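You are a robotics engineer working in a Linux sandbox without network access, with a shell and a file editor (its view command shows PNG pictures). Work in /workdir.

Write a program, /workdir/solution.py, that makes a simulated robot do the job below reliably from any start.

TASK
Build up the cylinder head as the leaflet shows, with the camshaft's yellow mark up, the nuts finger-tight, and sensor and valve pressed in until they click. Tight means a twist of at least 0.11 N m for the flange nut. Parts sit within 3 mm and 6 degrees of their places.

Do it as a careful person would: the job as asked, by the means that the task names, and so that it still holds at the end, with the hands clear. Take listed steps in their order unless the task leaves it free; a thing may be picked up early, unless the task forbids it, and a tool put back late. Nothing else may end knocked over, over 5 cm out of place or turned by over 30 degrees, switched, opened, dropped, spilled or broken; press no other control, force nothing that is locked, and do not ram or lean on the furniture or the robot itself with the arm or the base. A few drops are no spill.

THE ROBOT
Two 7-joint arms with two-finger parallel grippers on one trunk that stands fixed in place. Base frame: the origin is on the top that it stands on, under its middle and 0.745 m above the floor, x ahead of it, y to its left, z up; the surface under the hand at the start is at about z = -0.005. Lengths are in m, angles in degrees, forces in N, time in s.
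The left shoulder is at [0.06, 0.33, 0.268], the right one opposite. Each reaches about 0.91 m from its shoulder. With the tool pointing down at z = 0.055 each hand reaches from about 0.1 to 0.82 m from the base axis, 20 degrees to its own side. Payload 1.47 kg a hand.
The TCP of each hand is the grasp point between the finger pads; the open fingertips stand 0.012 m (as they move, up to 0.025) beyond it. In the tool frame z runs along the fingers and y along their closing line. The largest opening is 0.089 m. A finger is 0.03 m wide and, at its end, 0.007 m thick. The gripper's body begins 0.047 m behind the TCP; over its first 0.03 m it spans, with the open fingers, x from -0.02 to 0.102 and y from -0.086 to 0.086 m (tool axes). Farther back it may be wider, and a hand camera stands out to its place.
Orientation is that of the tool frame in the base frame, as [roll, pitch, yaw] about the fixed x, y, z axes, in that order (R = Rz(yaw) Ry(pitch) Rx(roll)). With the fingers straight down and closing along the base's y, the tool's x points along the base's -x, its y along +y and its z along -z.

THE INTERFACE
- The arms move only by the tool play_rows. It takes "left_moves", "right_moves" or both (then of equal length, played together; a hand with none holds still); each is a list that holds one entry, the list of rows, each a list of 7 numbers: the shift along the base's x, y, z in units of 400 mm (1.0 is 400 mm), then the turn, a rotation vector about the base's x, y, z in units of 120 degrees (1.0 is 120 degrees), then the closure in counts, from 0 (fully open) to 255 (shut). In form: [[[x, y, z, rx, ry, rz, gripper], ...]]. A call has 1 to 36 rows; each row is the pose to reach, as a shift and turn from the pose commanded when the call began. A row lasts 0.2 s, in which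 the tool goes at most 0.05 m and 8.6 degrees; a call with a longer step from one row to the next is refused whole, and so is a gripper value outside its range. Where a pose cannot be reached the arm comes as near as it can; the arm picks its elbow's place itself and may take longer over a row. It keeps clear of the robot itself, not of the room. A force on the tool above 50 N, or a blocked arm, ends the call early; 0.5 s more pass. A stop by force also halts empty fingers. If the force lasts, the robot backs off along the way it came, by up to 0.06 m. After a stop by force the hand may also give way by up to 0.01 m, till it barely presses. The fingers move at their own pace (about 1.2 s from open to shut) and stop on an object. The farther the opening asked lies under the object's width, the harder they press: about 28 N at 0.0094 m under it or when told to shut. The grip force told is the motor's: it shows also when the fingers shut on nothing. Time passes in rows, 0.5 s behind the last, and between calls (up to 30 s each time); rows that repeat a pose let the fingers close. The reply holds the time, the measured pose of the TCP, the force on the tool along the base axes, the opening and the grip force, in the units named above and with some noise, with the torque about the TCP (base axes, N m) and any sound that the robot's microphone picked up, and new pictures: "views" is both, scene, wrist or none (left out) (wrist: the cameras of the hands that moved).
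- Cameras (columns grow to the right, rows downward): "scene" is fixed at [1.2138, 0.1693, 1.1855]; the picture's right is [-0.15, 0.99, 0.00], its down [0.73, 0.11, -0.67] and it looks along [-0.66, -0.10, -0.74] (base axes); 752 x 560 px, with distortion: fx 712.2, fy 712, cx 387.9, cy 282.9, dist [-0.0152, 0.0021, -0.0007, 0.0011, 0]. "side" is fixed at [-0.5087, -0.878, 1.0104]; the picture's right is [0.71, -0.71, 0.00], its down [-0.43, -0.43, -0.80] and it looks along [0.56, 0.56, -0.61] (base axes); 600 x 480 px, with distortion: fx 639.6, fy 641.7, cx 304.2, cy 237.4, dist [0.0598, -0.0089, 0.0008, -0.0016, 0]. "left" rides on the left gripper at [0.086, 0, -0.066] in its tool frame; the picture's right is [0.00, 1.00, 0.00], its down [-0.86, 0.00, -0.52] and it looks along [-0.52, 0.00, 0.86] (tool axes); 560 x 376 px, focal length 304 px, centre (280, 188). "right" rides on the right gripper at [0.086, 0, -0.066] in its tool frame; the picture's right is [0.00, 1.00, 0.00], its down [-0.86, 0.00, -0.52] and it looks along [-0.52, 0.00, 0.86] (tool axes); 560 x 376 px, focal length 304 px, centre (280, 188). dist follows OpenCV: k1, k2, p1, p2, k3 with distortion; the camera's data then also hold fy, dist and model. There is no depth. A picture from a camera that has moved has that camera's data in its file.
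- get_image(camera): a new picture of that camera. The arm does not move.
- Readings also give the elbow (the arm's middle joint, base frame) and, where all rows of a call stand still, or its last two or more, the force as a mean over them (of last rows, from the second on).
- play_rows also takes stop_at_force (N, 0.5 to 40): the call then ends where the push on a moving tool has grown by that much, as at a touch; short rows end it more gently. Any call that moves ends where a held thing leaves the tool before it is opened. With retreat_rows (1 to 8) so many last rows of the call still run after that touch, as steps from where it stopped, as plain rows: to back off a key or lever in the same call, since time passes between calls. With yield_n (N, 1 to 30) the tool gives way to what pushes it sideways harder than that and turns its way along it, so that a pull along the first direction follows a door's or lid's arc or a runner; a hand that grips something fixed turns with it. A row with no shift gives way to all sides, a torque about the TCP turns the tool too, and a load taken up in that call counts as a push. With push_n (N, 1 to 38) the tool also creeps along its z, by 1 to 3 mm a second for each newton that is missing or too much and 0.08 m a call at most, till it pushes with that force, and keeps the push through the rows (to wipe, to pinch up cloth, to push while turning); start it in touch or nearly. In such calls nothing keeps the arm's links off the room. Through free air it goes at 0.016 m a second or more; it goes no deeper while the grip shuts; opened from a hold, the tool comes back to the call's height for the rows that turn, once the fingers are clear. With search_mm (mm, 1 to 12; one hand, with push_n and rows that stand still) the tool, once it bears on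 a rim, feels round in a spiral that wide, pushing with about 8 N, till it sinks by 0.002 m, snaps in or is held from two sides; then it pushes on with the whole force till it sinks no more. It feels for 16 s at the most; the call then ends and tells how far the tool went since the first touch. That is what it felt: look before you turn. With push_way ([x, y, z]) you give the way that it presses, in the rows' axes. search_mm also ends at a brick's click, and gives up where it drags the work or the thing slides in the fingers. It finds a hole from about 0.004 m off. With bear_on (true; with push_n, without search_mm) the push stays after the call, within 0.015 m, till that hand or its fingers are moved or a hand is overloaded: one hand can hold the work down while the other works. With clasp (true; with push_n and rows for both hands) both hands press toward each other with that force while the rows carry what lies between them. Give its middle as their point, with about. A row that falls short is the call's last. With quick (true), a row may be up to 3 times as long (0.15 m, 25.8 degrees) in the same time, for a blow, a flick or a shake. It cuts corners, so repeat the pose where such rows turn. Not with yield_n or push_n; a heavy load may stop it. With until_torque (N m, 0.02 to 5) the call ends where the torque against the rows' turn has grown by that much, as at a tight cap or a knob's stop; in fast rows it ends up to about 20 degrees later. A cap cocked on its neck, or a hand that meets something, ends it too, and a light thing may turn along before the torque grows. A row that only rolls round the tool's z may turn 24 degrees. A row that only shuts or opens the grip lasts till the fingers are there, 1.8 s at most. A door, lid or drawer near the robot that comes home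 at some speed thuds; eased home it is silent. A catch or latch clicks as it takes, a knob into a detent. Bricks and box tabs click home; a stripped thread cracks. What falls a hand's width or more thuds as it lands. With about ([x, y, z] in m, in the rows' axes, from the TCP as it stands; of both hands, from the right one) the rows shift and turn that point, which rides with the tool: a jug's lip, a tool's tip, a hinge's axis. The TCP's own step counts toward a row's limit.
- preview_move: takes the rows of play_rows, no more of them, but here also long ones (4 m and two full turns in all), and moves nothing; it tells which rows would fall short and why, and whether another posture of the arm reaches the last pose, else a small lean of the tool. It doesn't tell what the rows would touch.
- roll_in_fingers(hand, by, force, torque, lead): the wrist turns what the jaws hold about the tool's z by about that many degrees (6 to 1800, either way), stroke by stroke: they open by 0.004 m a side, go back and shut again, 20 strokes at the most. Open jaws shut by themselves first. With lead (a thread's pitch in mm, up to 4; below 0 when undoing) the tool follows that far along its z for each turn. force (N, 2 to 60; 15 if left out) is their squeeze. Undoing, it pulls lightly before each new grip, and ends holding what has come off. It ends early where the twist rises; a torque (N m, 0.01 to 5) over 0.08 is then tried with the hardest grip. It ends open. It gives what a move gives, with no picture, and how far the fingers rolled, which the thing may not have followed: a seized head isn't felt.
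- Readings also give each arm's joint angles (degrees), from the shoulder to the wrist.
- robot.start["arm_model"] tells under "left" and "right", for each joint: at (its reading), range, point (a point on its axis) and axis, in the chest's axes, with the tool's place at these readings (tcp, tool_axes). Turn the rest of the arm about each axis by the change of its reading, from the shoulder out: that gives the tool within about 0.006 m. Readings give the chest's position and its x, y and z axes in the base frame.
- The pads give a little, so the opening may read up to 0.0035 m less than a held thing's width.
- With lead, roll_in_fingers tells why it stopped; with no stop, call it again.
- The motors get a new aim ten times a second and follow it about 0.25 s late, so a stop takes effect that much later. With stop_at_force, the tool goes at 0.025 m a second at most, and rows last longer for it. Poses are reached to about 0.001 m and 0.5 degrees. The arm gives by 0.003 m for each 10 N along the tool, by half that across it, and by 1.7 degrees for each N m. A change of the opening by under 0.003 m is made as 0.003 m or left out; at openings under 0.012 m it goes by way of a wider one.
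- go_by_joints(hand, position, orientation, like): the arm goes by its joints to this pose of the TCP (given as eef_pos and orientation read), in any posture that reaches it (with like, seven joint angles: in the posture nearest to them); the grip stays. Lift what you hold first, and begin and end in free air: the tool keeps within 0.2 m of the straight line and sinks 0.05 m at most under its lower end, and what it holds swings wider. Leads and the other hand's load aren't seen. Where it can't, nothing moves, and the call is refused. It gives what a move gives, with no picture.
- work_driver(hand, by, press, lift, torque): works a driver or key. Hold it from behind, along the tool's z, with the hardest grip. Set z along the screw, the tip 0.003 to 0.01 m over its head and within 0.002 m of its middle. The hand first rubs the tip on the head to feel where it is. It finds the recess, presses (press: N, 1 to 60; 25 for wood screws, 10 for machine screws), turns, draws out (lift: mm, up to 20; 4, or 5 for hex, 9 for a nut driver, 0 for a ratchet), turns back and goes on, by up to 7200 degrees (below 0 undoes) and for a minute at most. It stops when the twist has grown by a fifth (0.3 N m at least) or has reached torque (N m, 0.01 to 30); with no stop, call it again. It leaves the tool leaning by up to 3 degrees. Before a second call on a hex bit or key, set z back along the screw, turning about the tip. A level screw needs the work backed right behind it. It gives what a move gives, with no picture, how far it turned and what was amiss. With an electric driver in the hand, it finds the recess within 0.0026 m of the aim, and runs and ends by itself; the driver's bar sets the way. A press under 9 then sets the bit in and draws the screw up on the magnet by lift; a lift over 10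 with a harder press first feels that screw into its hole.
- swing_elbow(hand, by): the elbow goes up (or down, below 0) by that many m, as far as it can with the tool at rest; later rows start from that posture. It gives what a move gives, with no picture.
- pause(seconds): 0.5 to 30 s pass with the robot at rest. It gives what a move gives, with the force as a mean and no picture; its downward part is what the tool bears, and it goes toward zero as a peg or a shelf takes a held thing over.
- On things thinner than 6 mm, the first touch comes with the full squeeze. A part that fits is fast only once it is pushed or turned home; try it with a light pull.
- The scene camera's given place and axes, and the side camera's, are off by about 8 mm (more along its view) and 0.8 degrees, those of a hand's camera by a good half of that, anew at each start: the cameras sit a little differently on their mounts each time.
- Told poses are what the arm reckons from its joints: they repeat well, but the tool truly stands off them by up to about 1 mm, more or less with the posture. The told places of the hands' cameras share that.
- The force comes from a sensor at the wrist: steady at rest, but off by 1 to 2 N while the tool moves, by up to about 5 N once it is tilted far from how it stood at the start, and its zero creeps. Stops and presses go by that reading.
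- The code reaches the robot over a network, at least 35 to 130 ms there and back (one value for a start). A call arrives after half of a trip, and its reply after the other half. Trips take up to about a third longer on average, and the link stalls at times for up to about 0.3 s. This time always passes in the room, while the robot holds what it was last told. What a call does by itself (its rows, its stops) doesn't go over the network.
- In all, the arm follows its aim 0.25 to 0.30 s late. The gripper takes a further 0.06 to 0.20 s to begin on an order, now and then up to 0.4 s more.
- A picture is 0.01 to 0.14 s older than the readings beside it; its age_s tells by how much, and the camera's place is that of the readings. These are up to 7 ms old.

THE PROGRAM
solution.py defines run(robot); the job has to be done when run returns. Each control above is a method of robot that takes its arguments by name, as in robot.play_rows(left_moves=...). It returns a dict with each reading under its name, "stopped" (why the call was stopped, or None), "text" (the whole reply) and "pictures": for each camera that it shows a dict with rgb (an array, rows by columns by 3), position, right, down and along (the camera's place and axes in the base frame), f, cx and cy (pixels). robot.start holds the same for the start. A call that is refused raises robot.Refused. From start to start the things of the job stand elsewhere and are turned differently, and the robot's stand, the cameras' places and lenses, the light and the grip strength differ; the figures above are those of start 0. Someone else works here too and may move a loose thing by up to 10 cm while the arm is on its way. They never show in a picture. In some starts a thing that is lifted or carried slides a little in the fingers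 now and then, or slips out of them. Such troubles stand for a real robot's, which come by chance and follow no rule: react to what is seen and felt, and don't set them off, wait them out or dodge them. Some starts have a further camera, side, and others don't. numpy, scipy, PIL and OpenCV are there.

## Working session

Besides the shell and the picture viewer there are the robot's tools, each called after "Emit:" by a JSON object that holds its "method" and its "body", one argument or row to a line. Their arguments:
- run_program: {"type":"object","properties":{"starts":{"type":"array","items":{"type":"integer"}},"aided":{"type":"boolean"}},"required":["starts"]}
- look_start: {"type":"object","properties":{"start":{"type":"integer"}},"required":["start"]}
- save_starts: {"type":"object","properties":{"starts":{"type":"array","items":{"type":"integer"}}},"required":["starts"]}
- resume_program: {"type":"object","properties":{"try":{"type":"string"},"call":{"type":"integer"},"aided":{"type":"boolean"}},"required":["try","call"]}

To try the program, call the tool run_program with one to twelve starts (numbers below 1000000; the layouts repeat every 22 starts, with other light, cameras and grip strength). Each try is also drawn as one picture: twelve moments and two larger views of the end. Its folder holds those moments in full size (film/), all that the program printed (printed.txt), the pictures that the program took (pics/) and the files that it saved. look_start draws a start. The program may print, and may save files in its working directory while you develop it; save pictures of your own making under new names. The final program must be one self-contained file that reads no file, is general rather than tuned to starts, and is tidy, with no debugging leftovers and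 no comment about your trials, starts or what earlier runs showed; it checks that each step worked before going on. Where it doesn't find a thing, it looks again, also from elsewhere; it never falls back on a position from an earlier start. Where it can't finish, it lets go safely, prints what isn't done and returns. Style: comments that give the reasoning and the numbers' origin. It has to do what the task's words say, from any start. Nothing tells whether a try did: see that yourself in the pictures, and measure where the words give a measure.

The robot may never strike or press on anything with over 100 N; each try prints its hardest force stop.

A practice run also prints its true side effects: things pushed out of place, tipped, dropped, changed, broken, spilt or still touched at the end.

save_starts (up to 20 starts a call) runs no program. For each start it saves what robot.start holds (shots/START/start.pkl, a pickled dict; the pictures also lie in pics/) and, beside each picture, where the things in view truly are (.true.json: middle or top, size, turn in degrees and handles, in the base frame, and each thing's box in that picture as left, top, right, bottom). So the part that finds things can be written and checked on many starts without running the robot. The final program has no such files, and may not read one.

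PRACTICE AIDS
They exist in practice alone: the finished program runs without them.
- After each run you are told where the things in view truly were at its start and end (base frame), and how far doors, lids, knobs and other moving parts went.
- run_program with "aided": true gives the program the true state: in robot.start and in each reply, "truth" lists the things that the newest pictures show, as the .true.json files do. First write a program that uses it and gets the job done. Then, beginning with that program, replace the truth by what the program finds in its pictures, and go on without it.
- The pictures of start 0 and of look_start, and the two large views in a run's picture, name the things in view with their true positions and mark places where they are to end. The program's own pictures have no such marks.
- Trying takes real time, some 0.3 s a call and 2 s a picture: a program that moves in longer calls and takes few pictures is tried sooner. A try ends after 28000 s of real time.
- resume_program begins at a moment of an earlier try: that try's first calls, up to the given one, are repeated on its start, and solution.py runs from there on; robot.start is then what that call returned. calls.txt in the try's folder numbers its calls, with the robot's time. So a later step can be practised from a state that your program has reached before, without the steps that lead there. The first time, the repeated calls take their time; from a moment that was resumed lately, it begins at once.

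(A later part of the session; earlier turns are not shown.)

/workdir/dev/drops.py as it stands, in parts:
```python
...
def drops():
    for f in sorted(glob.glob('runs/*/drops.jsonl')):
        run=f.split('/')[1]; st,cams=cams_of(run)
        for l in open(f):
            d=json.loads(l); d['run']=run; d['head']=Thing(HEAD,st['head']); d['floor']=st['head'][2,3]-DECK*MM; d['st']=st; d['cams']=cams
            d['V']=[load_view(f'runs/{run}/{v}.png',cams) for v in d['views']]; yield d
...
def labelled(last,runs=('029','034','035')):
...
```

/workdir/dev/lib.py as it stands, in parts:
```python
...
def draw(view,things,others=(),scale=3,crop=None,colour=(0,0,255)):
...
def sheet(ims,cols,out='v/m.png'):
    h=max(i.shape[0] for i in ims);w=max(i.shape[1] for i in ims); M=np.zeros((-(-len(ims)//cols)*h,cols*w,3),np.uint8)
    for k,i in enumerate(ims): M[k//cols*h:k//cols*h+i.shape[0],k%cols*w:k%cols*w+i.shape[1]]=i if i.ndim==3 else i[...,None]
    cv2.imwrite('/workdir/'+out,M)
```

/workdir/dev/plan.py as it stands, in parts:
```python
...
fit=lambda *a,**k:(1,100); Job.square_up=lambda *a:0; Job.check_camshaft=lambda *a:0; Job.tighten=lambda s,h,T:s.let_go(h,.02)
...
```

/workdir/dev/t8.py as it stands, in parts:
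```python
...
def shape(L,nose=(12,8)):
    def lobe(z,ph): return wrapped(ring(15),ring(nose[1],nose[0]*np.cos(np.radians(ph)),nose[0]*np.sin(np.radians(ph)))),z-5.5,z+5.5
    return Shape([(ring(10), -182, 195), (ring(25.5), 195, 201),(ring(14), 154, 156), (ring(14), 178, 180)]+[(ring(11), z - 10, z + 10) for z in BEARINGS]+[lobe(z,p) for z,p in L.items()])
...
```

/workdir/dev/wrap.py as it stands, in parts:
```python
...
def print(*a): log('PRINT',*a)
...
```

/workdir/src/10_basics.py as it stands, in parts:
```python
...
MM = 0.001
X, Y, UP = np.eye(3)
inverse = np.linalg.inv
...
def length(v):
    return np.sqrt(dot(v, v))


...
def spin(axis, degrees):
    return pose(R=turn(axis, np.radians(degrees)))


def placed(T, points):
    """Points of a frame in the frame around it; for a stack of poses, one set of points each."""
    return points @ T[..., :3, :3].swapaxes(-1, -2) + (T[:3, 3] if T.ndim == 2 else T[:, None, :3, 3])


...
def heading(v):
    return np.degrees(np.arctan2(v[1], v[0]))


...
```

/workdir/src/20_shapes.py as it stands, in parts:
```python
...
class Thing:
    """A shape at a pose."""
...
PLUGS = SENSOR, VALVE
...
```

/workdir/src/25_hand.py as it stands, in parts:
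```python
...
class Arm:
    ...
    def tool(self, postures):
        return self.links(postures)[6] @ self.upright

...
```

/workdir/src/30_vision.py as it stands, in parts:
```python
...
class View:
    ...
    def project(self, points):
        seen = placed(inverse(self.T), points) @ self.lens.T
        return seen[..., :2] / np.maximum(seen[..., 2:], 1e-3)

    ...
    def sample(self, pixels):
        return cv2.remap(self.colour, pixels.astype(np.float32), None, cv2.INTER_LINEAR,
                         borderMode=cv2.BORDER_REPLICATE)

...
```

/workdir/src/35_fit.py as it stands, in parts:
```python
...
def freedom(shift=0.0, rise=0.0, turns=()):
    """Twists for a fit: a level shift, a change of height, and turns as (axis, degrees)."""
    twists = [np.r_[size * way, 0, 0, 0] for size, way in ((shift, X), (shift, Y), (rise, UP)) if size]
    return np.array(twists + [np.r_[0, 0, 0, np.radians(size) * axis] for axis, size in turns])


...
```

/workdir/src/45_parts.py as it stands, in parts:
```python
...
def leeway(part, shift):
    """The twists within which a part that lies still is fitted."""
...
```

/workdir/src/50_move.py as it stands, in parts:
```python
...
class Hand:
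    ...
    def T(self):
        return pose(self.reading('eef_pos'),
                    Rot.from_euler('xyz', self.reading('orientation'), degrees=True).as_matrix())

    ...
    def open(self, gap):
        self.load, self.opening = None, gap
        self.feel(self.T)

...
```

```bash
cd /workdir; cat > /tmp/a.py <<'E'
exec(open('dev/drops.py').read())
ims=[]
for last in('pick','check_load'):
  for run,v,p,tr,head in labelled(last):
    if p.shape not in PLUGS: continue
    out=[]
    for fl in(0,180):
        q=Thing(p.shape,p.T@spin(Y,fl)); s,n=fit(q,[v],leeway(q,.005) if last=='pick' else freedom(.003,.003,[(v.tool[:3,1],5)]),[head])
        eye=placed(inverse(q.T),v.eye); (o,lo,hi),_,(o2,lo2,hi2)=q.shape.prisms; r=length(o[0])
        prof=np.array([(r,0,z) for z in hi-np.arange(0,12,.5)*MM]+[(length(o2[0]),0,z) for z in lo2+np.arange(4,11)*MM])
        P=placed(q.T@spin(UP,heading(eye)+np.arange(-50,51,5)),prof); c=v.sample(v.project(P)).mean(0)
        g=c[:24,1]; pk=[g[i]-max(g[max(0,i-5):i].min(),g[i+1:i+6].min()) for i in range(3,20)]
        out.append('share %.2f ev %3d light %.2f ring %.2f at %.1f'%(s,(s-.3)*n,c[14:24,0].mean()-c[24:,0].mean(),max(pk),(np.argmax(pk)+3)/2))
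        if last=='pick' and len(ims)<10 and s>.55: ims.append(draw(v,[q],[head],2,75))
    print(v.name[5:-4],last[:4],p.shape.name,' | '.join(out))
sheet(ims,5)
E
timeout 500 python /tmp/a.py
```

```text
034_start12/v130 pick valve share 0.32 ev   7 light -0.09 ring 0.36 at 4.5 | share 0.28 ev  -6 light -0.47 ring 0.03 at 5.5
034_start12/v167 pick valve share 0.30 ev   0 light 0.39 ring 0.10 at 1.5 | share 0.33 ev   9 light -0.68 ring 0.02 at 6.5
034_start12/v268 pick valve share 0.31 ev   1 light 0.78 ring 0.29 at 2.0 | share 0.32 ev   6 light -0.56 ring 0.02 at 7.0
034_start12/v269 pick valve share 0.26 ev -12 light 0.16 ring 0.00 at 4.0 | share 0.32 ev   6 light -0.13 ring 0.38 at 5.0
034_start12/v274 pick valve share 0.65 ev 134 light 0.12 ring 0.46 at 5.0 | share 0.40 ev  36 light -0.19 ring 0.01 at 8.0
034_start12/v276 pick valve share 0.18 ev -40 light -0.13 ring 0.01 at 7.0 | share 0.14 ev -52 light -0.19 ring 0.00 at 7.0
034_start12/v281 pick valve share 0.63 ev 105 light -0.15 ring 0.47 at 4.5 | share 0.34 ev  11 light -0.04 ring 0.01 at 4.5
034_start12/v284 pick sensor share 0.51 ev  75 light 1.17 ring 0.38 at 1.5 | share 0.47 ev  61 light -1.22 ring 0.01 at 7.0
034_start14/v102 pick valve share 0.75 ev 130 light 0.16 ring 0.43 at 5.0 | share 0.40 ev  27 light -0.26 ring 0.02 at 6.5
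034_start14/v105 pick sensor share 0.51 ev  89 light -1.23 ring 0.02 at 3.5 | share 0.46 ev  72 light 1.03 ring 0.47 at 2.0
034_start14/v107 pick sensor share 0.58 ev  96 light -1.19 ring 0.04 at 2.0 | share 0.55 ev  85 light 1.11 ring 0.41 at 1.5
035_start0/v055 pick sensor share 0.45 ev  51 light 1.38 ring 0.33 at 1.5 | share 0.42 ev  41 light -1.39 ring 0.03 at 6.5
035_start1/v052 pick valve share 0.64 ev 103 light -0.15 ring 0.53 at 4.5 | share 0.35 ev  16 light 0.32 ring 0.02 at 5.0
035_start1/v063 pick sensor share 0.53 ev  79 light 1.40 ring 0.28 at 1.5 | share 0.56 ev  90 light -1.45 ring 0.04 at 5.0
035_start10/v050 pick sensor share 0.53 ev  81 light 1.41 ring 0.36 at 1.5 | share 0.60 ev 105 light -1.45 ring 0.04 at 2.0
035_start11/v060 pick valve share 0.65 ev 103 light 0.18 ring 0.57 at 5.0 | share 0.38 ev  24 light -0.36 ring 0.03 at 8.0
035_start13/v050 pick sensor share 0.46 ev  56 light 1.15 ring 0.19 at 1.5 | share 0.45 ev  50 light -1.20 ring 0.03 at 7.5
035_start2/v059 pick sensor share 0.57 ev  94 light 1.10 ring 0.39 at 1.5 | share 0.54 ev  84 light -1.16 ring 0.03 at 2.0
035_start20/v059 pick valve share 0.76 ev 132 light 0.19 ring 0.44 at 5.0 | share 0.42 ev  35 light -0.19 ring 0.02 at 3.5
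035_start4/v060 pick valve share 0.67 ev 106 light 0.09 ring 0.41 at 5.0 | share 0.35 ev  14 light -0.07 ring 0.01 at 1.5
035_start7/v052 pick valve share 0.61 ev  87 light 0.17 ring 0.38 at 5.0 | share 0.37 ev  18 light -0.41 ring 0.03 at 6.0
034_start12/v275 chec valve share 0.47 ev  74 light 0.14 ring 0.57 at 5.5 | share 0.49 ev  98 light -0.21 ring 0.02 at 1.5
034_start12/v282 chec valve share 0.70 ev 140 light 1.21 ring 0.69 at 5.0 | share 0.32 ev   6 light -1.48 ring 0.02 at 6.5
034_start12/v283 chec valve share 0.60 ev 107 light -0.25 ring 0.66 at 5.0 | share 0.34 ev  16 light -0.20 ring 0.01 at 6.5
034_start12/v285 chec sensor share 0.54 ev  80 light 2.56 ring 0.54 at 5.0 | share 0.48 ev  58 light -2.54 ring 0.03 at 3.0
034_start12/v286 chec sensor share 0.54 ev  89 light 1.10 ring 0.68 at 4.5 | share 0.54 ev  74 light -1.01 ring 0.24 at 3.0
034_start14/v103 chec valve share 0.60 ev  98 light 1.06 ring 0.51 at 5.0 | share 0.30 ev   1 light -1.11 ring 0.02 at 7.0
034_start14/v104 chec valve share 0.68 ev 154 light 0.21 ring 0.53 at 5.0 | share 0.36 ev  20 light -0.55 ring 0.02 at 5.0
034_start14/v106 chec sensor share 0.49 ev  83 light -0.32 ring 0.02 at 7.5 | share 0.61 ev 140 light -0.41 ring 0.74 at 5.0
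034_start14/v108 chec sensor share 0.50 ev  67 light -0.37 ring 0.03 at 3.0 | share 0.54 ev  81 light 0.44 ring 0.49 at 4.5
034_start14/v109 chec sensor share 0.48 ev  63 light -1.02 ring 0.03 at 6.5 | share 0.59 ev 102 light 1.16 ring 0.53 at 1.5
035_start0/v056 chec sensor share 0.47 ev  61 light 1.82 ring 0.00 at 9.5 | share 0.45 ev  53 light -1.74 ring 0.03 at 3.0
035_start1/v053 chec valve share 0.70 ev 138 light 0.46 ring 0.69 at 5.0 | share 0.36 ev  21 light -0.35 ring 0.02 at 3.0
035_start11/v061 chec valve share 0.55 ev 104 light 1.48 ring 0.64 at 5.0 | share 0.35 ev  18 light -1.61 ring 0.05 at 5.0
035_start13/v051 chec sensor share 0.48 ev  84 light 1.57 ring 0.11 at 1.5 | share 0.50 ev  93 light -1.58 ring 0.03 at 8.5
035_start20/v060 chec valve share 0.67 ev 115 light 0.77 ring 0.54 at 5.0 | share 0.33 ev  11 light -0.91 ring 0.02 at 4.0
035_start7/v053 chec valve share 0.66 ev 110 light 1.49 ring 0.58 at 5.0 | share 0.39 ev  31 light -1.64 ring 0.03 at 5.0
```

```bash
cd /workdir; wc -l src/*.py; ls dev; cat src/10_basics.py src/20_shapes.py src/25_hand.py
```

```text
  170 src/10_basics.py
  186 src/20_shapes.py
  158 src/25_hand.py
  146 src/30_vision.py
   79 src/35_fit.py
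  114 src/40_find.py
   80 src/45_parts.py
  243 src/50_move.py
  121 src/60_grasps.py
  490 src/70_job.py
 1787 total
all.sh
ba.py
ba0.pkl
base.py
body.py
build.sh
cal.pkl
crop.py
drops.py
e1.py
e2.py
ed.py
fb2.py
fitbody.py
geo.py
hm.py
hm2.py
kin.py
last.sh
lib.py
mock.py
mont.py
ortho.py
plan.py
pr.sh
pv.pkl
s1.py
st
state.py
t1.py
t2.py
t3.py
t4.py
t5.py
t6.py
t7.py
t8.py
t9.py
tk.py
top.py
truth.py
wrap.py
x1.py
x10.py
x11.py
x12.py
x13.py
x14.py
x15.py
x16.py
x2.py
x3.py
x35.py
x4.py
x5.py
x6.py
x7.py
x8.py
x9.py
"""Builds up the cylinder head in the leaflet's order.

The hand cameras survey the bench and are calibrated on the head's bolt holes. Each part is then
looked at from close by, gripped in a way that is clear of everything around it, and fitted by
feel. A part that cannot be gripped as its place needs is first put down on a free spot.

Poses are 4 x 4 matrices in the base frame. Lengths are in m, those of shapes in mm.
"""
import contextlib
import copy
import functools
import heapq
import itertools
import math
import re
from collections import Counter, namedtuple

import cv2
import numpy as np
from scipy import ndimage
from scipy.optimize import least_squares
from scipy.sparse.csgraph import dijkstra
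from scipy.spatial.transform import Rotation as Rot

MM = 0.001
X, Y, UP = np.eye(3)
inverse = np.linalg.inv


class Failed(Exception):
    """An attempt did not work; another may be made."""


class Lost(Failed):
    """A part went missing; the second argument is the place where it was last known."""


# ---------------------------------------------------------------------------- geometry

def length(v):
    return np.sqrt(dot(v, v))


def unit(v):
    return v / np.maximum(length(v), 1e-12)[..., None]


def dot(a, b):
    return np.einsum('...i,...i', a, b)


def apply(R, v):
    return (R @ np.asarray(v)[..., None])[..., 0]


def turn(axis, angle):
    """Rotation matrices about unit axes by angles in radians; both may be stacks."""
    vectors = np.asarray(axis) * np.asarray(angle)[..., None]
    return Rot.from_rotvec(vectors.reshape(-1, 3)).as_matrix().reshape(vectors.shape + (3,))


def angle_about(axis, a, b):
    """The turn about the axis, in radians, that takes direction a nearest to direction b."""
    return np.arctan2(dot(axis, np.cross(a, b)), dot(a, b) - dot(axis, a) * dot(axis, b))


def pose(p=(0, 0, 0), R=np.eye(3)):
    T = np.zeros(np.shape(R)[:-2] + (4, 4))
    T[..., :3, :3], T[..., :3, 3], T[..., 3, 3] = R, p, 1
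    return T


def frame(origin, axes):
    """A pose from three axes that are told with few digits."""
    return pose(origin, Rot.from_matrix(np.transpose(axes)).as_matrix())


def raised(T, height):
    return pose(height * UP) @ T


def spin(axis, degrees):
    return pose(R=turn(axis, np.radians(degrees)))


def placed(T, points):
    """Points of a frame in the frame around it; for a stack of poses, one set of points each."""
    return points @ T[..., :3, :3].swapaxes(-1, -2) + (T[:3, 3] if T.ndim == 2 else T[:, None, :3, 3])


def nudged(T, twist):
    """The pose shifted by twist[:3] and turned about its own origin by twist[3:]."""
    return pose(T[:3, 3] + twist[:3], Rot.from_rotvec(twist[3:]).as_matrix() @ T[:3, :3])


def degrees_apart(A, B):
    cosine = ((A[:3, :3] * B[:3, :3]).sum() - 1) / 2
    return np.degrees(np.arccos(np.clip(cosine, -1, 1)))


def pointing_down(yaw, tilt=0, roll=0):
    """A tool that points down, with its camera toward yaw; a positive tilt raises the camera."""
    return spin(UP, yaw) @ spin(X, 180 + roll) @ spin(Y, tilt)


def heading(v):
    return np.degrees(np.arctan2(v[1], v[0]))


class Grid:
    """Square cells over the bench; rows run along x, columns along y."""

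    def __init__(self, low=(-0.12, -0.80), high=(0.88, 0.80), cell=0.002):
        self.low, self.cell = np.array(low), cell
        self.shape = tuple(np.round((high - self.low) / cell).astype(int))

    def index(self, points):
        cells = np.rint((points[..., :2] - self.low) / self.cell).astype(int)
        return tuple(np.clip(cells[..., k], 0, self.shape[k] - 1) for k in (0, 1))

    def point(self, row, column):
        return self.low + self.cell * np.stack([row, column], -1)

    def cover(self, clouds):
        """The cells under the convex hulls of some clouds of points."""
        return hull_mask(self.shape, [((c[:, :2] - self.low) / self.cell)[:, ::-1] for c in clouds])


def hull_mask(shape, clouds):
    mask = np.zeros(shape, np.uint8)
    for cloud in clouds:
        corners = np.rint(np.clip(cloud, -4000, 4000) * 8).astype(np.int32)
        cv2.fillConvexPoly(mask, cv2.convexHull(corners), 1, shift=3)
    return mask > 0


def disc(cells):
    return np.uint8(np.hypot(*np.mgrid[-cells:cells + 1, -cells:cells + 1]) <= cells + 0.3)


def grown(mask, cells):
    return cv2.dilate(mask.astype(np.uint8), disc(cells)) > 0


BENCH = Grid()


class Room:
    """Whatever stands on the bench, as a map of heights: all is solid below its top."""

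    REACHES = np.array([0, 1, 2, 4, 6, 9, 13, 18, 24, 31, 39])

    def __init__(self, floor, heights, things=()):
        self.floor, heights = floor, np.float32(np.where(heights > floor, heights, -1))
        for cloud in (cloud for thing in things for cloud in thing.clouds()):
            np.maximum(heights, cloud[:, 2].max(), heights, where=BENCH.cover([cloud]))
        # Layer k holds the highest point within REACHES[k] cells.
        self.layers = np.dstack(list(itertools.accumulate(
            map(disc, np.diff(self.REACHES)), cv2.dilate, initial=heights)))
        self.aside = np.float32(np.r_[0, self.REACHES[:-1] + 1] * BENCH.cell)

    def from_things(self, points):
        """The distance of points from the nearest thing; at most 80 mm is told."""
        above = np.maximum(np.float32(points[..., 2:]) - self.layers[BENCH.index(points)], 0)
        return np.sqrt((above**2 + self.aside**2).min(-1, initial=0.08**2))

    def clearance(self, points):
        return np.minimum(self.from_things(points), points[..., 2] - self.floor)


# ---------------------------------------------------------------------------- shapes
# All sizes are in mm and were measured on the things themselves, with the hand cameras.

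def ring(radius, x=0, y=0, corners=24):
    angles = np.arange(corners) * 2 * np.pi / corners
    return np.c_[x + radius * np.cos(angles), y + radius * np.sin(angles)]


def box(half_x, half_y, x=0, y=0):
    return np.array([[1, -1], [1, 1], [-1, 1], [-1, -1]]) * [half_x, half_y] + [x, y]


def wrapped(*outlines):
    return cv2.convexHull(np.concatenate(outlines).astype(np.float32))[:, 0].astype(float)


def level(outline, z):
    return np.c_[outline, np.full(len(outline), z)]


def closed(line):
    return np.r_[line, line[:1]]


def dotted(a, b):
    """Points at most 3 mm apart, from a up to b."""
    return np.linspace(a, b, 1 + int(math.dist(a, b) / 0.003), endpoint=False)


def circle(radius, z, x=0, y=0):
    return closed(level(ring(radius, x, y), z))


class Shape:
    """Convex prisms (outline, bottom, top) along z, and lines that show on their faces."""

    def __init__(self, prisms, marks=()):
        self.prisms = [(outline * MM, low * MM, high * MM) for outline, low, high in prisms]
        rims = [level(outline, z) for outline, *ends in self.prisms for z in ends]
        self.lines = [closed(rim) for rim in rims] + [mark * MM for mark in marks]
        self.clouds = [np.r_[a, b] for a, b in zip(rims[::2], rims[1::2])]
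        self.corners = np.concatenate(rims)
        self.faces = []
        for outline, low, high in self.prisms:
            normals = unit(np.cross(level(np.roll(outline, -1, 0) - outline, 0), UP))
            self.faces.append((np.r_[normals, [UP, -UP]],
                               np.r_[dot(normals[:, :2], outline), high, -low]))

    def edges(self, eye):
        """Starts and ends of all edges and contours as seen from a point in the shape's frame."""
        starts, ends = [line[:-1] for line in self.lines], [line[1:] for line in self.lines]
        for (outline, low, high), (normals, offsets) in zip(self.prisms, self.faces):
            facing = (normals @ eye > offsets)[:-2]
            sharp = dot(normals[:-2], np.roll(normals[:-2], 1, 0)) < 0.8
            upright = outline[sharp | (facing != np.roll(facing, 1))]
            starts.append(level(upright, low))
            ends.append(level(upright, high))
        return np.concatenate(starts), np.concatenate(ends)

    def hides(self, points, eye):
        """Which lines of sight pass through the shape, deeper than a skin of 0.15 mm."""
        hidden = np.zeros(len(points), bool)
        for normals, offsets in self.faces:
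            rate = (eye - points) @ normals.T + 1e-12
            crossing = (offsets - 0.15 * MM - points @ normals.T) / rate
            enters = np.where(rate < 0, crossing, 0).max(1, initial=0)
            hidden |= enters < np.where(rate > 0, crossing, 1).min(1, initial=1)
        return hidden


class Thing:
    """A shape at a pose."""

    def __init__(self, shape, T):
        self.shape, self.T = shape, T

    @property
    def at(self):
        return self.T[:3, 3]

    def clouds(self):
        return [placed(self.T, cloud) for cloud in self.shape.clouds]

    def seen_from(self, T):
        return Thing(self.shape, inverse(T) @ self.T)

    def is_like(self, other):
        return (self.shape is other.shape and length(self.at - other.at) < 0.006
                and abs(self.T - other.T)[2, 2] < 0.5)

    def hides(self, points, eye):
        back = inverse(self.T)
        return self.shape.hides(placed(back, points), placed(back, eye))


# The head's frame: origin in the middle of its deck, x away from the robot, y along the camshaft.
DECK = 98.5
BOLT_HOLES = np.array([(x, y, 0) for x in (-42, 42) for y in (-145, -45, 45, 145)])
INLET_BORES, EXHAUST_BORES = (-101, -65, 65, 101), (-137, -30, 30, 137)
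BEARINGS = (0, 167, -167)
STUDS = [(x, y) for y in BEARINGS for x in (-24, 24)]
SENSOR_BOSS, VALVE_BOSS = (-44, -83), (-44, 83)
PEDESTALS = [(box(33, 9, 0, y), 0, 42) for y in BEARINGS]
HEAD_BULK = Shape([(box(68, 184), -DECK, 0)] + PEDESTALS)
# The casting stands clear of the bench on two bolted rails.
HEAD = Shape(
    [(box(69, 184), -75, 0)] + PEDESTALS + [(ring(3.9, x, y, 12), 42, 78) for x, y in STUDS]
    + [(box(87, 18, 0, y), -DECK, 5 - DECK) for y in (-127, 127)]
    + [(ring(6, x, y, 6), -DECK, 11 - DECK) for x in (-78, 78) for y in (-127, 127)]
    + [(ring(18, 0, y), 0, 14) for y in INLET_BORES]
    + [(ring(16.2, 0, y), 0, 14) for y in EXHAUST_BORES]
    + [(ring(13.5, *SENSOR_BOSS), 0, 18), (ring(10.5, *VALVE_BOSS), 0, 18)],
    [circle(radius, 0, x, y) for x, y, _ in BOLT_HOLES for radius in (5.2, 10)])

# The robot's feet are the arms' flanges and the camera post's base and bracket. With the arms'
# columns and the flat plates under them, they make its stand.
FOOT_PRISMS = [(ring(63, 60, 330), -8, 12), (ring(63, 60, -330), -8, 12),
               (ring(55), -10, 60), (box(90, 27, -15), 60, 105)]
FEET = Thing(Shape(FOOT_PRISMS), pose())
STAND = Thing(Shape(FOOT_PRISMS + [(outline + (60, y), -8, top) for y in (330, -330)
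                                   for outline, top in ((box(87, 80), -2), (ring(46), 240))]), pose())


class Kind(Shape):
    """A kind of part. Its frame has z up, as it is fitted, and the origin on its axis.

    rests: the ways it can lie, the usual one first; each a turn about x and the origin's height.
    spans: the directions along which the jaws can close on it, each with its width.
    """

    def __init__(self, name, prisms, marks, rests, spans, brass=False):
        super().__init__(prisms, marks)
        self.name, self.brass = name, brass
        self.rests = [pose(height * MM * UP) @ spin(X, angle) for angle, height in rests]
        self.spans = [(direction, width * MM) for direction, width in spans]
        self.surface = np.concatenate([
            level(dotted(a, b), z) for outline, low, high in self.prisms
            for a, b in itertools.pairwise(closed(outline)) for z, in [*dotted([low], [high]), [high]]])


def around(width, angles):
    return [(turn(UP, np.radians(angle)) @ X, width) for angle in angles]


def tappet(name, radius):
    """A bucket, open below, with a chamfer round its top."""
    return Kind(name, [(ring(radius), -13, 12.3)],
                [circle(radius - 0.7, 13), circle(radius - 2, -13)],
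                [(0, 13), (90, radius), (180, 13)], around(2 * radius, range(0, 180, 15)) + [(UP, 26)])


def plug(name, radii, ends, brass):
    """Spigot, body and connector, one on the other. It lies level, or with one end on something."""
    return Kind(name, list(zip(map(ring, radii), ends, ends[1:])), [],
                [(90, radii[1]), (72, radii[1] + 4), (108, radii[1] + 4)],
                [(X, 2 * radii[1]), (UP, ends[-1] - ends[0])], brass)


def cap_arch(y):
    angles = np.linspace(0, np.pi, 13)
    return np.c_[12 * np.cos(angles), np.full(13, y), 12 * np.sin(angles) - 13]


def lobe(z, phase):
    nose = 14 * np.cos(np.radians(phase)), 14 * np.sin(np.radians(phase))
    return wrapped(ring(15), ring(6, *nose)), z - 5.5, z + 5.5


INLET, EXHAUST = tappet('inlet tappet', 15), tappet('exhaust tappet', 13)
CAP = Kind('bearing cap', [(wrapped(ring(9, -24), ring(9, 24)), -13, 13)],
           [circle(4.6, z, x) for x in (-24, 24) for z in (-13, 13)] + [cap_arch(-9), cap_arch(9)],
           [(0, 13), (90, 9), (180, 13)], [(Y, 18), (UP, 26), (X, 66)])
NUT = Kind('flange nut', [(ring(8.5), -6, -4), (ring(7.5, corners=6), -4, 6)],
           [circle(4.2, z) for z in (-6, 6)], [(0, 6), (101, 7.5), (180, 6)],
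           around(13, (30, 90, 150)) + [(X, 17)], brass=True)
SENSOR = plug('sensor', (8.2, 13.5, 7.7), (-34.7, -17.3, 17.3, 30), brass=True)
VALVE = plug('valve', (5.9, 10.7, 7.6), (-29, -11.1, 11.1, 23.6), brass=False)
PLUGS = SENSOR, VALVE
# The camshaft's z runs from the middle journal to the sprocket, and its y toward the yellow mark.
LOBES = {-137: 225, -101: 315, -65: 45, -30: 315, 30: 225, 65: 135, 101: 45, 137: 135}
CAMSHAFT = Kind('camshaft', [(ring(10), -182, 195), (ring(25.5), 195, 201),
                             (ring(14), 154, 156), (ring(14), 178, 180)]
                + [(ring(11.4), z - 10, z + 10) for z in BEARINGS]
                + [lobe(z, phase) for z, phase in LOBES.items()], [], [], [])


# ---------------------------------------------------------------------------- the robot's body

FULL_GAP = 0.0887
CAMERA_AT, CAMERA_LOOKS = np.array([0.086, 0, -0.066]), np.array([-0.52, 0, 0.86])


def looking_at(target, distance, yaw, tilt):
    """The tool pose that has a target in the middle of its picture; tilt 31 looks straight down."""
    return pose(target) @ pointing_down(yaw, tilt) @ pose(-CAMERA_AT - distance * CAMERA_LOOKS)


def fingertip(gap):
    """How far the fingertips stand beyond the TCP: each finger swings on a 55 mm link."""
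    return np.sqrt(0.055**2 - (gap / 2 - 0.009)**2) - 0.030


def jaws(gap):
    """Both fingers with their linkage, in the tool's frame."""
    inner, tip = gap / 2 / MM, fingertip(gap) / MM
    # Half the width, then from and to beyond the pad's face, then from and to behind the tip.
    blocks = ((15.5, 0, 7, 0, 9), (15.5, 0, 13, 9, 39), (10, 2, 22, 39, 50), (10, 0, 33, 50, 66),
              (8, 0, 41, 66, 76), (8, 0, 46, 76, 100))
    return Shape([(box(half, (far - near) / 2, 0, side * (inner + (far + near) / 2)),
                   tip - back, tip - front)
                  for half, near, far, front, back in blocks for side in (1, -1)])


# The gripper's body in two steps, the box on its back, the camera, its strut, and the flange.
PALM = Shape([(box(21, 45), -77, -47), (box(37, 50), -150, -77), (box(13, 18, -43), -120, -82),
              (box(15, 15, 95), -100, -64), (box(29, 15, 66), -130, -85), (box(40, 40), -180, -150)])


@functools.lru_cache(None)
def skin(gap, spacing):
    """Points on the hand's blocks, about so far apart near the tips and twice that elsewhere."""
    points = []
    for block in jaws(gap).clouds + PALM.clouds:
        low, high = block.min(0), block.max(0)
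        counts = np.ceil((high - low) / spacing / (1 if high[2] > 0 else 2)).astype(int)
        steps = np.indices(counts + 1).reshape(3, -1).T
        points.append(low + (high - low) * steps[(steps % counts == 0).any(1)] / counts)
    return np.concatenate(points)


def beads(capsules):
    """Capsules (from, to, radius) in mm, as the centres and radii of balls 30 mm apart, in m."""
    balls = np.concatenate([np.linspace((*a, radius), (*b, radius), 2 + int(math.dist(a, b) / 30))
                            for a, b, radius in capsules]) * MM
    return balls[:, :3], balls[:, 3]


def distance_to(points, centres, radii):
    """From each point to the nearest of some balls; points and centres may both be stacks."""
    squares = (dot(points, points)[..., None] + dot(centres, centres)[..., None, :]
               - 2 * points @ centres.swapaxes(-1, -2))
    return (np.sqrt(abs(squares)) - radii).min(-1)


# The arms' columns, and the camera post that leans back between them.
TRUNK = beads([((60, 330, 0), (60, 330, 268), 46), ((60, -330, 0), (60, -330, 268), 46),
               ((0, 0, 100), (-200, 0, 900), 18)])


class Arm:
    """An arm's kinematics, from the joint axes that the robot reports. Postures are in degrees."""

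    # For each link, capsules round the right arm as it points straight up, from its shoulder.
    LINKS = (
        [((0, 0, 0), (0, 20, 0), 50)],
        [((0, 68, 0), (0, 68, 90), 46), ((0, 68, 90), (0, 0, 150), 42)],
        [((0, 0, 150), (0, 0, 230), 45), ((0, 0, 230), (52, 0, 293), 45)],
        [((52, -65, 293), (-10, -65, 345), 44), ((-10, -65, 345), (-25, 0, 410), 40)],
        [((-25, 0, 410), (-25, 0, 490), 42), ((-25, 0, 490), (-25, -60, 560), 26),
         ((-25, -60, 560), (-25, -55, 636), 32)],
        [((-25, -20, 636), (-101, 0, 636), 42), ((-101, 0, 636), (-101, 0, 720), 42)])
    # The same for the hand, in the tool's frame.
    HAND = (((0, 0, -95), (0, 0, -160), 45), ((0, -45, -45), (0, 45, -45), 25),
            ((30, 0, -110), (92, 0, -82), 22), ((0, -30, 5), (0, 30, 5), 0))

    def __init__(self, start, side):
        model = start['arm_model'][side]
        chest = frame(start['chest position'], start['chest axes'])
        self.range = np.array(model['range'])
        self.axis, self.point = unit(model['axis'] @ chest[:3, :3].T), placed(chest, model['point'])
        # All is referred to the posture in which every joint reads zero.
        links = self.links(-np.array(model['at']))
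        self.axis = apply(links[:, :3, :3], self.axis)
        self.point = apply(links[:, :3, :3], self.point) + links[:, :3, 3]
        self.upright = links[6] @ chest @ frame(model['tcp'], model['tool_axes'])
        self.shoulder, self.outward = self.point[1], np.sign(self.point[1, 1])
        centres, radii = zip(*map(beads, self.LINKS))
        self.centres = [self.shoulder + c * [1, -self.outward, 1] for c in centres]
        self.centres.append(placed(self.upright, beads(self.HAND)[0]))
        self.radii = np.concatenate([*radii, beads(self.HAND)[1]])
        self.link = np.repeat(range(7), [len(c) for c in self.centres])

    def links(self, postures):
        """How each link has moved from the zero posture, for one posture or a stack."""
        moved = [np.eye(4)]
        for axis, point, angles in zip(self.axis, self.point, np.radians(postures).T):
            R = turn(axis, angles)
            moved.append(moved[-1] @ pose(point - R @ point, R))
        return np.array(moved[1:])

    def tool(self, postures):
        return self.links(postures)[6] @ self.upright

    def balls(self, postures):
        return np.concatenate(list(map(placed, self.links(postures), self.centres)), -2)

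    def sweep(self, a, b):
        """How far any part from the elbow on moves between two postures."""
        return length(self.balls(a) - self.balls(b))[self.link > 1].max()

    def postures(self, T):
        """Postures that reach a tool pose: for each angle of the last joint, in closed form."""
        a, shoulder, elbow, wrist = self.axis, *self.point[1::2]
        last = T @ inverse(self.upright)
        q7 = np.radians(np.arange(-170, 171))
        R6 = last[:3, :3] @ turn(a[6], -q7)
        reach = placed(last, self.point[6]) + R6 @ (wrist - self.point[6]) - shoulder
        # The distance from shoulder to wrist sets the elbow.
        upper, fore = length(elbow - shoulder), length(wrist - elbow)
        bend = (upper**2 + fore**2 - dot(reach, reach)) / (2 * upper * fore)
        q4 = angle_about(a[3], wrist - elbow, shoulder - elbow) - np.arccos(bend.clip(-1, 1))
        q4 = (q4 + np.pi / 2) % (2 * np.pi) - np.pi / 2
        R4 = turn(a[3], q4)
        bent, aim = unit(elbow - shoulder + R4 @ (wrist - elbow)), unit(reach)
        normal = unit(np.cross(bent, aim))
        aimed = turn(normal, angle_about(normal, bent, aim))
        # The arm then swivels about that line until the fifth and sixth axes are square.
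        a5, a6 = apply(aimed, R4 @ a[4]), R6 @ a[5]
        fixed = dot(aim, a5) * dot(aim, a6)
        c, s = dot(a5, a6) - fixed, dot(np.cross(aim, a5), a6)
        square = -fixed / np.maximum(np.hypot(c, s), 1e-9)
        found = []
        for branch, side in itertools.product((1, -1), repeat=2):
            R3 = turn(aim, np.arctan2(s, c) + branch * np.arccos(square.clip(-1, 1))) @ aimed
            R56, a2 = (R3 @ R4).swapaxes(1, 2) @ R6, side * unit(np.cross(a[0], R3 @ a[2]))
            found.append(np.c_[
                angle_about(a[0], a[1], a2), angle_about(a2, a[2], R3 @ a[2]),
                -angle_about(a[2], a[1], apply(R3.swapaxes(1, 2), a2)), q4,
                angle_about(a[4], a[5], R56 @ a[5]), -angle_about(a[5], a[4], a[4] @ R56), q7,
            ][(abs(bend) < 1) & (abs(square) < 1)])
        q = np.degrees(np.concatenate(found))
        # Postures with the wrist turned over are left out: the controller does not always find them.
        return q[((q > self.range[:, 0] + 6) & (q < self.range[:, 1] - 6)).all(1)
                 & (abs(q[:, 4]) < 100) & (q[:, 5] > 0)]

    def strain(self, postures, T):
        """How awkward postures are. Best is the arm facing its work, with the elbow up, the wrist
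        bent the usual way and all joints far from their stops."""
        q1, q2, q3, q4, q5, q6, q7 = postures.T
        facing = -self.outward * heading(T[:3, 3] - self.shoulder)
        return (0.3 * (abs(q1 - facing) + abs(q3) + abs(q5)) + 2 * abs(q3 * np.sin(np.radians(q2)))
                + 3 * np.maximum([20 - q6, 35 - q4, q4 - 165, abs(q7) - 150], 0).sum(0))
```

```bash
cd /workdir; cat src/30_vision.py src/35_fit.py
```

```text
# ---------------------------------------------------------------------------- pictures

class Camera:
    """What is learnt about a hand's camera: its error on the mount, and how it renders colours."""

    def __init__(self):
        self.mount = np.zeros(6)
        self.grey = np.zeros(3)
        self.bench = np.zeros(3)


class View:
    """A picture as three log channels: brightness, green against red, and red against blue."""

    def __init__(self, picture, camera, tool, gap):
        self.camera = camera
        self.told = frame(picture['position'], [picture[k] for k in ('right', 'down', 'along')])
        self.lens = np.array([[picture['f'], 0, picture['cx']], [0, picture['f'], picture['cy']], UP])
        # The 10 grey levels keep the grain of dark pixels from swamping their colour.
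        red, green, blue = cv2.split(np.log(picture['rgb'].astype(np.float32) + 10))
        self.colour = cv2.merge([(red + green + blue) / 3, green - red, red - blue])
        self.size, self.burnt_out = np.array(red.shape[::-1]), picture['rgb'][..., 0] > 248
        self.fingers = grown(self.outline([Thing(jaws(gap), tool)]), 5)

    @property
    def T(self):
        return self.told @ nudged(np.eye(4), self.camera.mount)

    @property
    def eye(self):
        return self.T[:3, 3]

    def project(self, points):
        seen = placed(inverse(self.T), points) @ self.lens.T
        return seen[..., :2] / np.maximum(seen[..., 2:], 1e-3)

    def outline(self, things):
        clouds = [self.project(cloud) for thing in things for cloud in thing.clouds()]
        return hull_mask(self.size[::-1], clouds)

    def sees(self, points, things=()):
        pixels = self.project(points)
        column, row = np.clip(np.rint(pixels), 0, self.size - 1).astype(int).T
        seen = ((pixels > 3) & (pixels < self.size - 4)).all(1) & ~self.fingers[row, column]
        for thing in things:
            seen[seen] = ~thing.hides(points[seen], self.eye)
        return seen

    def sample(self, pixels):
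        return cv2.remap(self.colour, pixels.astype(np.float32), None, cv2.INTER_LINEAR,
                         borderMode=cv2.BORDER_REPLICATE)

    def flatten(self, image, grid, z):
        """The image as it would lie on the level plane at height z."""
        plane = np.c_[grid.cell * Y, grid.cell * X, [*grid.low, z] - self.eye]
        return cv2.warpPerspective(image, self.lens @ self.T[:3, :3].T @ plane, grid.shape[::-1],
                                   flags=cv2.INTER_LINEAR | cv2.WARP_INVERSE_MAP)

    def shadow(self, things, grid, z):
        """The cells of the level plane at height z that lie behind the things."""
        eye, cast = self.eye, []
        for cloud in (cloud for thing in things for cloud in thing.clouds()):
            if cloud[:, 2].max() > z:
                drop = eye[2] - np.clip(cloud[:, 2:], z, eye[2] - 0.01)
                cast.append(eye + (cloud - eye) * (eye[2] - z) / drop)
        return grid.cover(cast)


def peaks(scores, spacing):
    """The local maxima over a stack of maps, highest first: the score, its map and its cell."""
    top = scores.max(0)
    cells = zip(*np.nonzero((top == ndimage.maximum_filter(top, spacing)) & (top > 0)))
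    return sorted(((top[cell], scores[:, cell[0], cell[1]].argmax(), cell) for cell in cells),
                  reverse=True)


def find_head(views):
    """The head's pose to a few mm: a light deck with a row of dark bores, between its bolt holes."""
    grid, z = Grid((0.12, -0.6), (0.78, 0.6), 0.003), (DECK - 5) * MM
    total, count = np.zeros(grid.shape, np.float32), np.full(grid.shape, 1e-3, np.float32)
    for view in views:
        usable = (~view.fingers).astype(np.float32)
        light = view.colour[..., 0] - np.median(view.colour[..., 0])
        total += view.flatten(light * usable, grid, z)
        count += view.flatten(usable, grid, z)
    patch = Grid((-0.06, -0.165), (0.06, 0.165), grid.cell)
    dark = Shape([(ring(13, 0, y), 0, 0) for y in INLET_BORES + EXHAUST_BORES]
                 + [(ring(6, x, y), 0, 0) for x, y in [*BOLT_HOLES[:, :2], SENSOR_BOSS, VALVE_BOSS]])
    yaws = range(-30, 31)
    scores = np.array([
        cv2.matchTemplate(total / count, cv2.blur(pattern, (3, 3)), cv2.TM_CCOEFF) for pattern in
        (np.float32(~patch.cover(Thing(dark, spin(UP, yaw)).clouds())) for yaw in yaws)])
    heads = [Thing(HEAD, pose((*grid.point(*cell) - patch.low, z)) @ spin(UP, yaws[best]))
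             for _, best, cell in peaks(scores, 15)[:5]]
    return max(heads, key=lambda head: sum(len(bolt_holes(view, head, 0.014)[0]) for view in views))


def bolt_hole(view, expected, reach):
    """The pixel at the middle of a dark bolt hole within reach of a point, or None."""
    half = 0.008 + reach
    grid = Grid(expected[:2] - half, expected[:2] + half, 0.0004)
    radius = np.hypot(*np.mgrid[-20:21, -20:21]) * grid.cell
    pattern = np.clip((radius - 0.005) / 0.001, -1, 1).astype(np.float32)
    flat = view.flatten(view.colour, grid, expected[2])[..., 0]
    score = cv2.matchTemplate(np.exp(flat), pattern, cv2.TM_CCOEFF_NORMED,
                              mask=np.float32(radius < 0.008))
    score = np.nan_to_num(score, posinf=0, neginf=0)
    i, j = np.unravel_index(score.argmax(), score.shape)
    if not 0.8 < score[i, j] < 1 or min(i, j) == 0 or max(i, j) == len(score) - 1:
        return None
    between = [(a - c) / (2 * (a - 2 * b + c))
               for a, b, c in (score[i - 1:i + 2, j], score[i, j - 1:j + 2])]
    return view.project([*grid.point(i + 20 + between[0], j + 20 + between[1]), expected[2]])


def bolt_holes(view, head, reach, others=()):
    """The bolt holes that a picture shows: their places on the head, and their pixels."""
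    holes = BOLT_HOLES * MM
    holes = holes[view.sees(placed(head.T, holes), [head, STAND, *others])]
    found = [(hole, bolt_hole(view, placed(head.T, hole), reach)) for hole in holes]
    found = [(hole, pixel) for hole, pixel in found if pixel is not None]
    return [np.array([pair[k] for pair in found]).reshape(-1, 3 - k) for k in (0, 1)]


def calibrate(views, head, reaches):
    """Fits the head's pose and the cameras' mounts to the bolt holes; returns the misses in px."""
    cameras = list(dict.fromkeys(view.camera for view in views))
    for reach in reaches:
        start = head.T
        seen = [(view, *bolt_holes(view, head, reach)) for view in views]
        seen = [entry for entry in seen if len(entry[1])]

        def misses(x):
            head.T = nudged(start, [*x[:3], 0, 0, x[3]])
            for camera, mount in zip(cameras, x[4:].reshape(-1, 6)):
                camera.mount = mount
            # Mounts are off by about 4 mm and 0.5 degrees; that much counts as 0.2 px.
            prior = x[4:].reshape(-1, 6) * np.repeat([50, 22], 3)
            return np.concatenate([(view.project(placed(head.T, holes)) - pixels).ravel()
                                   for view, holes, pixels in seen] + [prior.ravel()])

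        guess = np.concatenate([np.zeros(4)] + [camera.mount for camera in cameras])
        left = misses(least_squares(misses, guess, loss='soft_l1', f_scale=0.5, x_scale=MM).x)
    return length(left[:-6 * len(cameras)].reshape(-1, 2))


class EdgeScan:
    """A thing's edges as one picture should show them, and the edges that it does show nearby."""

    STEP = 0.5

    def __init__(self, thing, view, twists, others):
        edges = thing.shape.edges(placed(inverse(thing.T), view.eye))
        start, end = (placed(thing.T, points) for points in edges)
        span = view.project(end) - view.project(start)
        pieces = np.clip(np.ceil(length(span) / 4), 1, 80).astype(int)
        edge = np.repeat(np.arange(len(span)), pieces)
        share = np.concatenate([(np.arange(n) + 0.5) / n for n in pieces])
        points = start[edge] + share[:, None] * (end - start)[edge]
        seen = view.sees(points, [thing, *others])
        points, edge = points[seen], edge[seen]
        self.weight = (length(span) / pieces)[edge]
        if len(points):
            pixels, along = view.project(points), unit(span[edge])
            across = along[:, ::-1] * [1, -1]
            self.rates = np.array([
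                dot(view.project(points + t[:3] + np.cross(t[3:], points - thing.at)) - pixels, across)
                for t in twists])
            self.half = int(min(1.2 * length(self.rates.T).max() + 4, 60) / self.STEP)
            self.peaks = self.scan(view, pixels, along, across)

    def scan(self, view, pixels, along, across):
        """Edge strength, 0 to 1, across each sample; zero except where the change is steepest."""
        offsets = self.STEP * np.arange(-self.half, self.half + 1)
        lines = pixels[:, None] + offsets[:, None] * across[:, None]
        # Shadows change brightness but not colour, so colour counts for more.
        before, on, after = (view.sample(lines + side * along[:, None]) * np.float32([1, 2, 1])
                             for side in (-1.2, 0, 1.2))
        slope = length(ndimage.gaussian_filter1d(before + on + after, 1.6, 1, 1)) / 3 / self.STEP
        askew = length(ndimage.gaussian_filter1d(after - before, 1.6, 1)) / 2.4
        strength = np.maximum(slope**2 - 2 * askew**2, 0)
        return (slope == ndimage.maximum_filter1d(slope, 3, 1)) * strength / (strength + 0.04**2)

    def blur(self, pixels):
        reach = int(3 * pixels / self.STEP)
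        falloff = -0.5 * (np.arange(-reach, reach + 1) * self.STEP / pixels)**2
        self.ridges = np.exp(ndimage.grey_dilation(np.log(self.peaks + 1e-4), structure=falloff[None]))

    def matched(self, amounts):
        """The length of edge, in px, that is borne out after so much of each twist."""
        place = np.clip(amounts @ self.rates / self.STEP + self.half, 0, 2 * self.half - 0.01)
        low, rows = place.astype(int), np.arange(len(self.weight))
        below, above = self.ridges[rows, low], self.ridges[rows, low + 1]
        return (below + (above - below) * (place - low)) @ self.weight


def freedom(shift=0.0, rise=0.0, turns=()):
    """Twists for a fit: a level shift, a change of height, and turns as (axis, degrees)."""
    twists = [np.r_[size * way, 0, 0, 0] for size, way in ((shift, X), (shift, Y), (rise, UP)) if size]
    return np.array(twists + [np.r_[0, 0, 0, np.radians(size) * axis] for axis, size in turns])


def fit(thing, views, twists, others=()):
    """Moves a thing, within the twists, onto its edges in the pictures.

    Returns the share of its visible edges that the pictures bear out, and their length in px.
    """
    random = np.random.default_rng(0)
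    for scale, sharpness, tries in ((1, 1.6, 400), (0.4, 1.0, 150), (0.15, 0.7, 50)):
        scans = [EdgeScan(thing, view, twists * scale, others) for view in views]
        scans = [scan for scan in scans if len(scan.weight)]
        if not scans:
            return 0, 0
        for scan in scans:
            scan.blur(sharpness)
        best = np.zeros(len(twists))
        for spread, count in ((1, tries), (0.4, 50), (0.2, 40), (0.08, 30)):
            amounts = np.r_[[best], best + random.uniform(-spread, spread, (count, len(twists)))]
            matched = sum(scan.matched(amounts) for scan in scans)
            best = amounts[matched.argmax()]
        thing.T = nudged(thing.T, best @ twists * scale)
    visible = sum(scan.weight.sum() for scan in scans)
    return matched.max() / visible, visible
```

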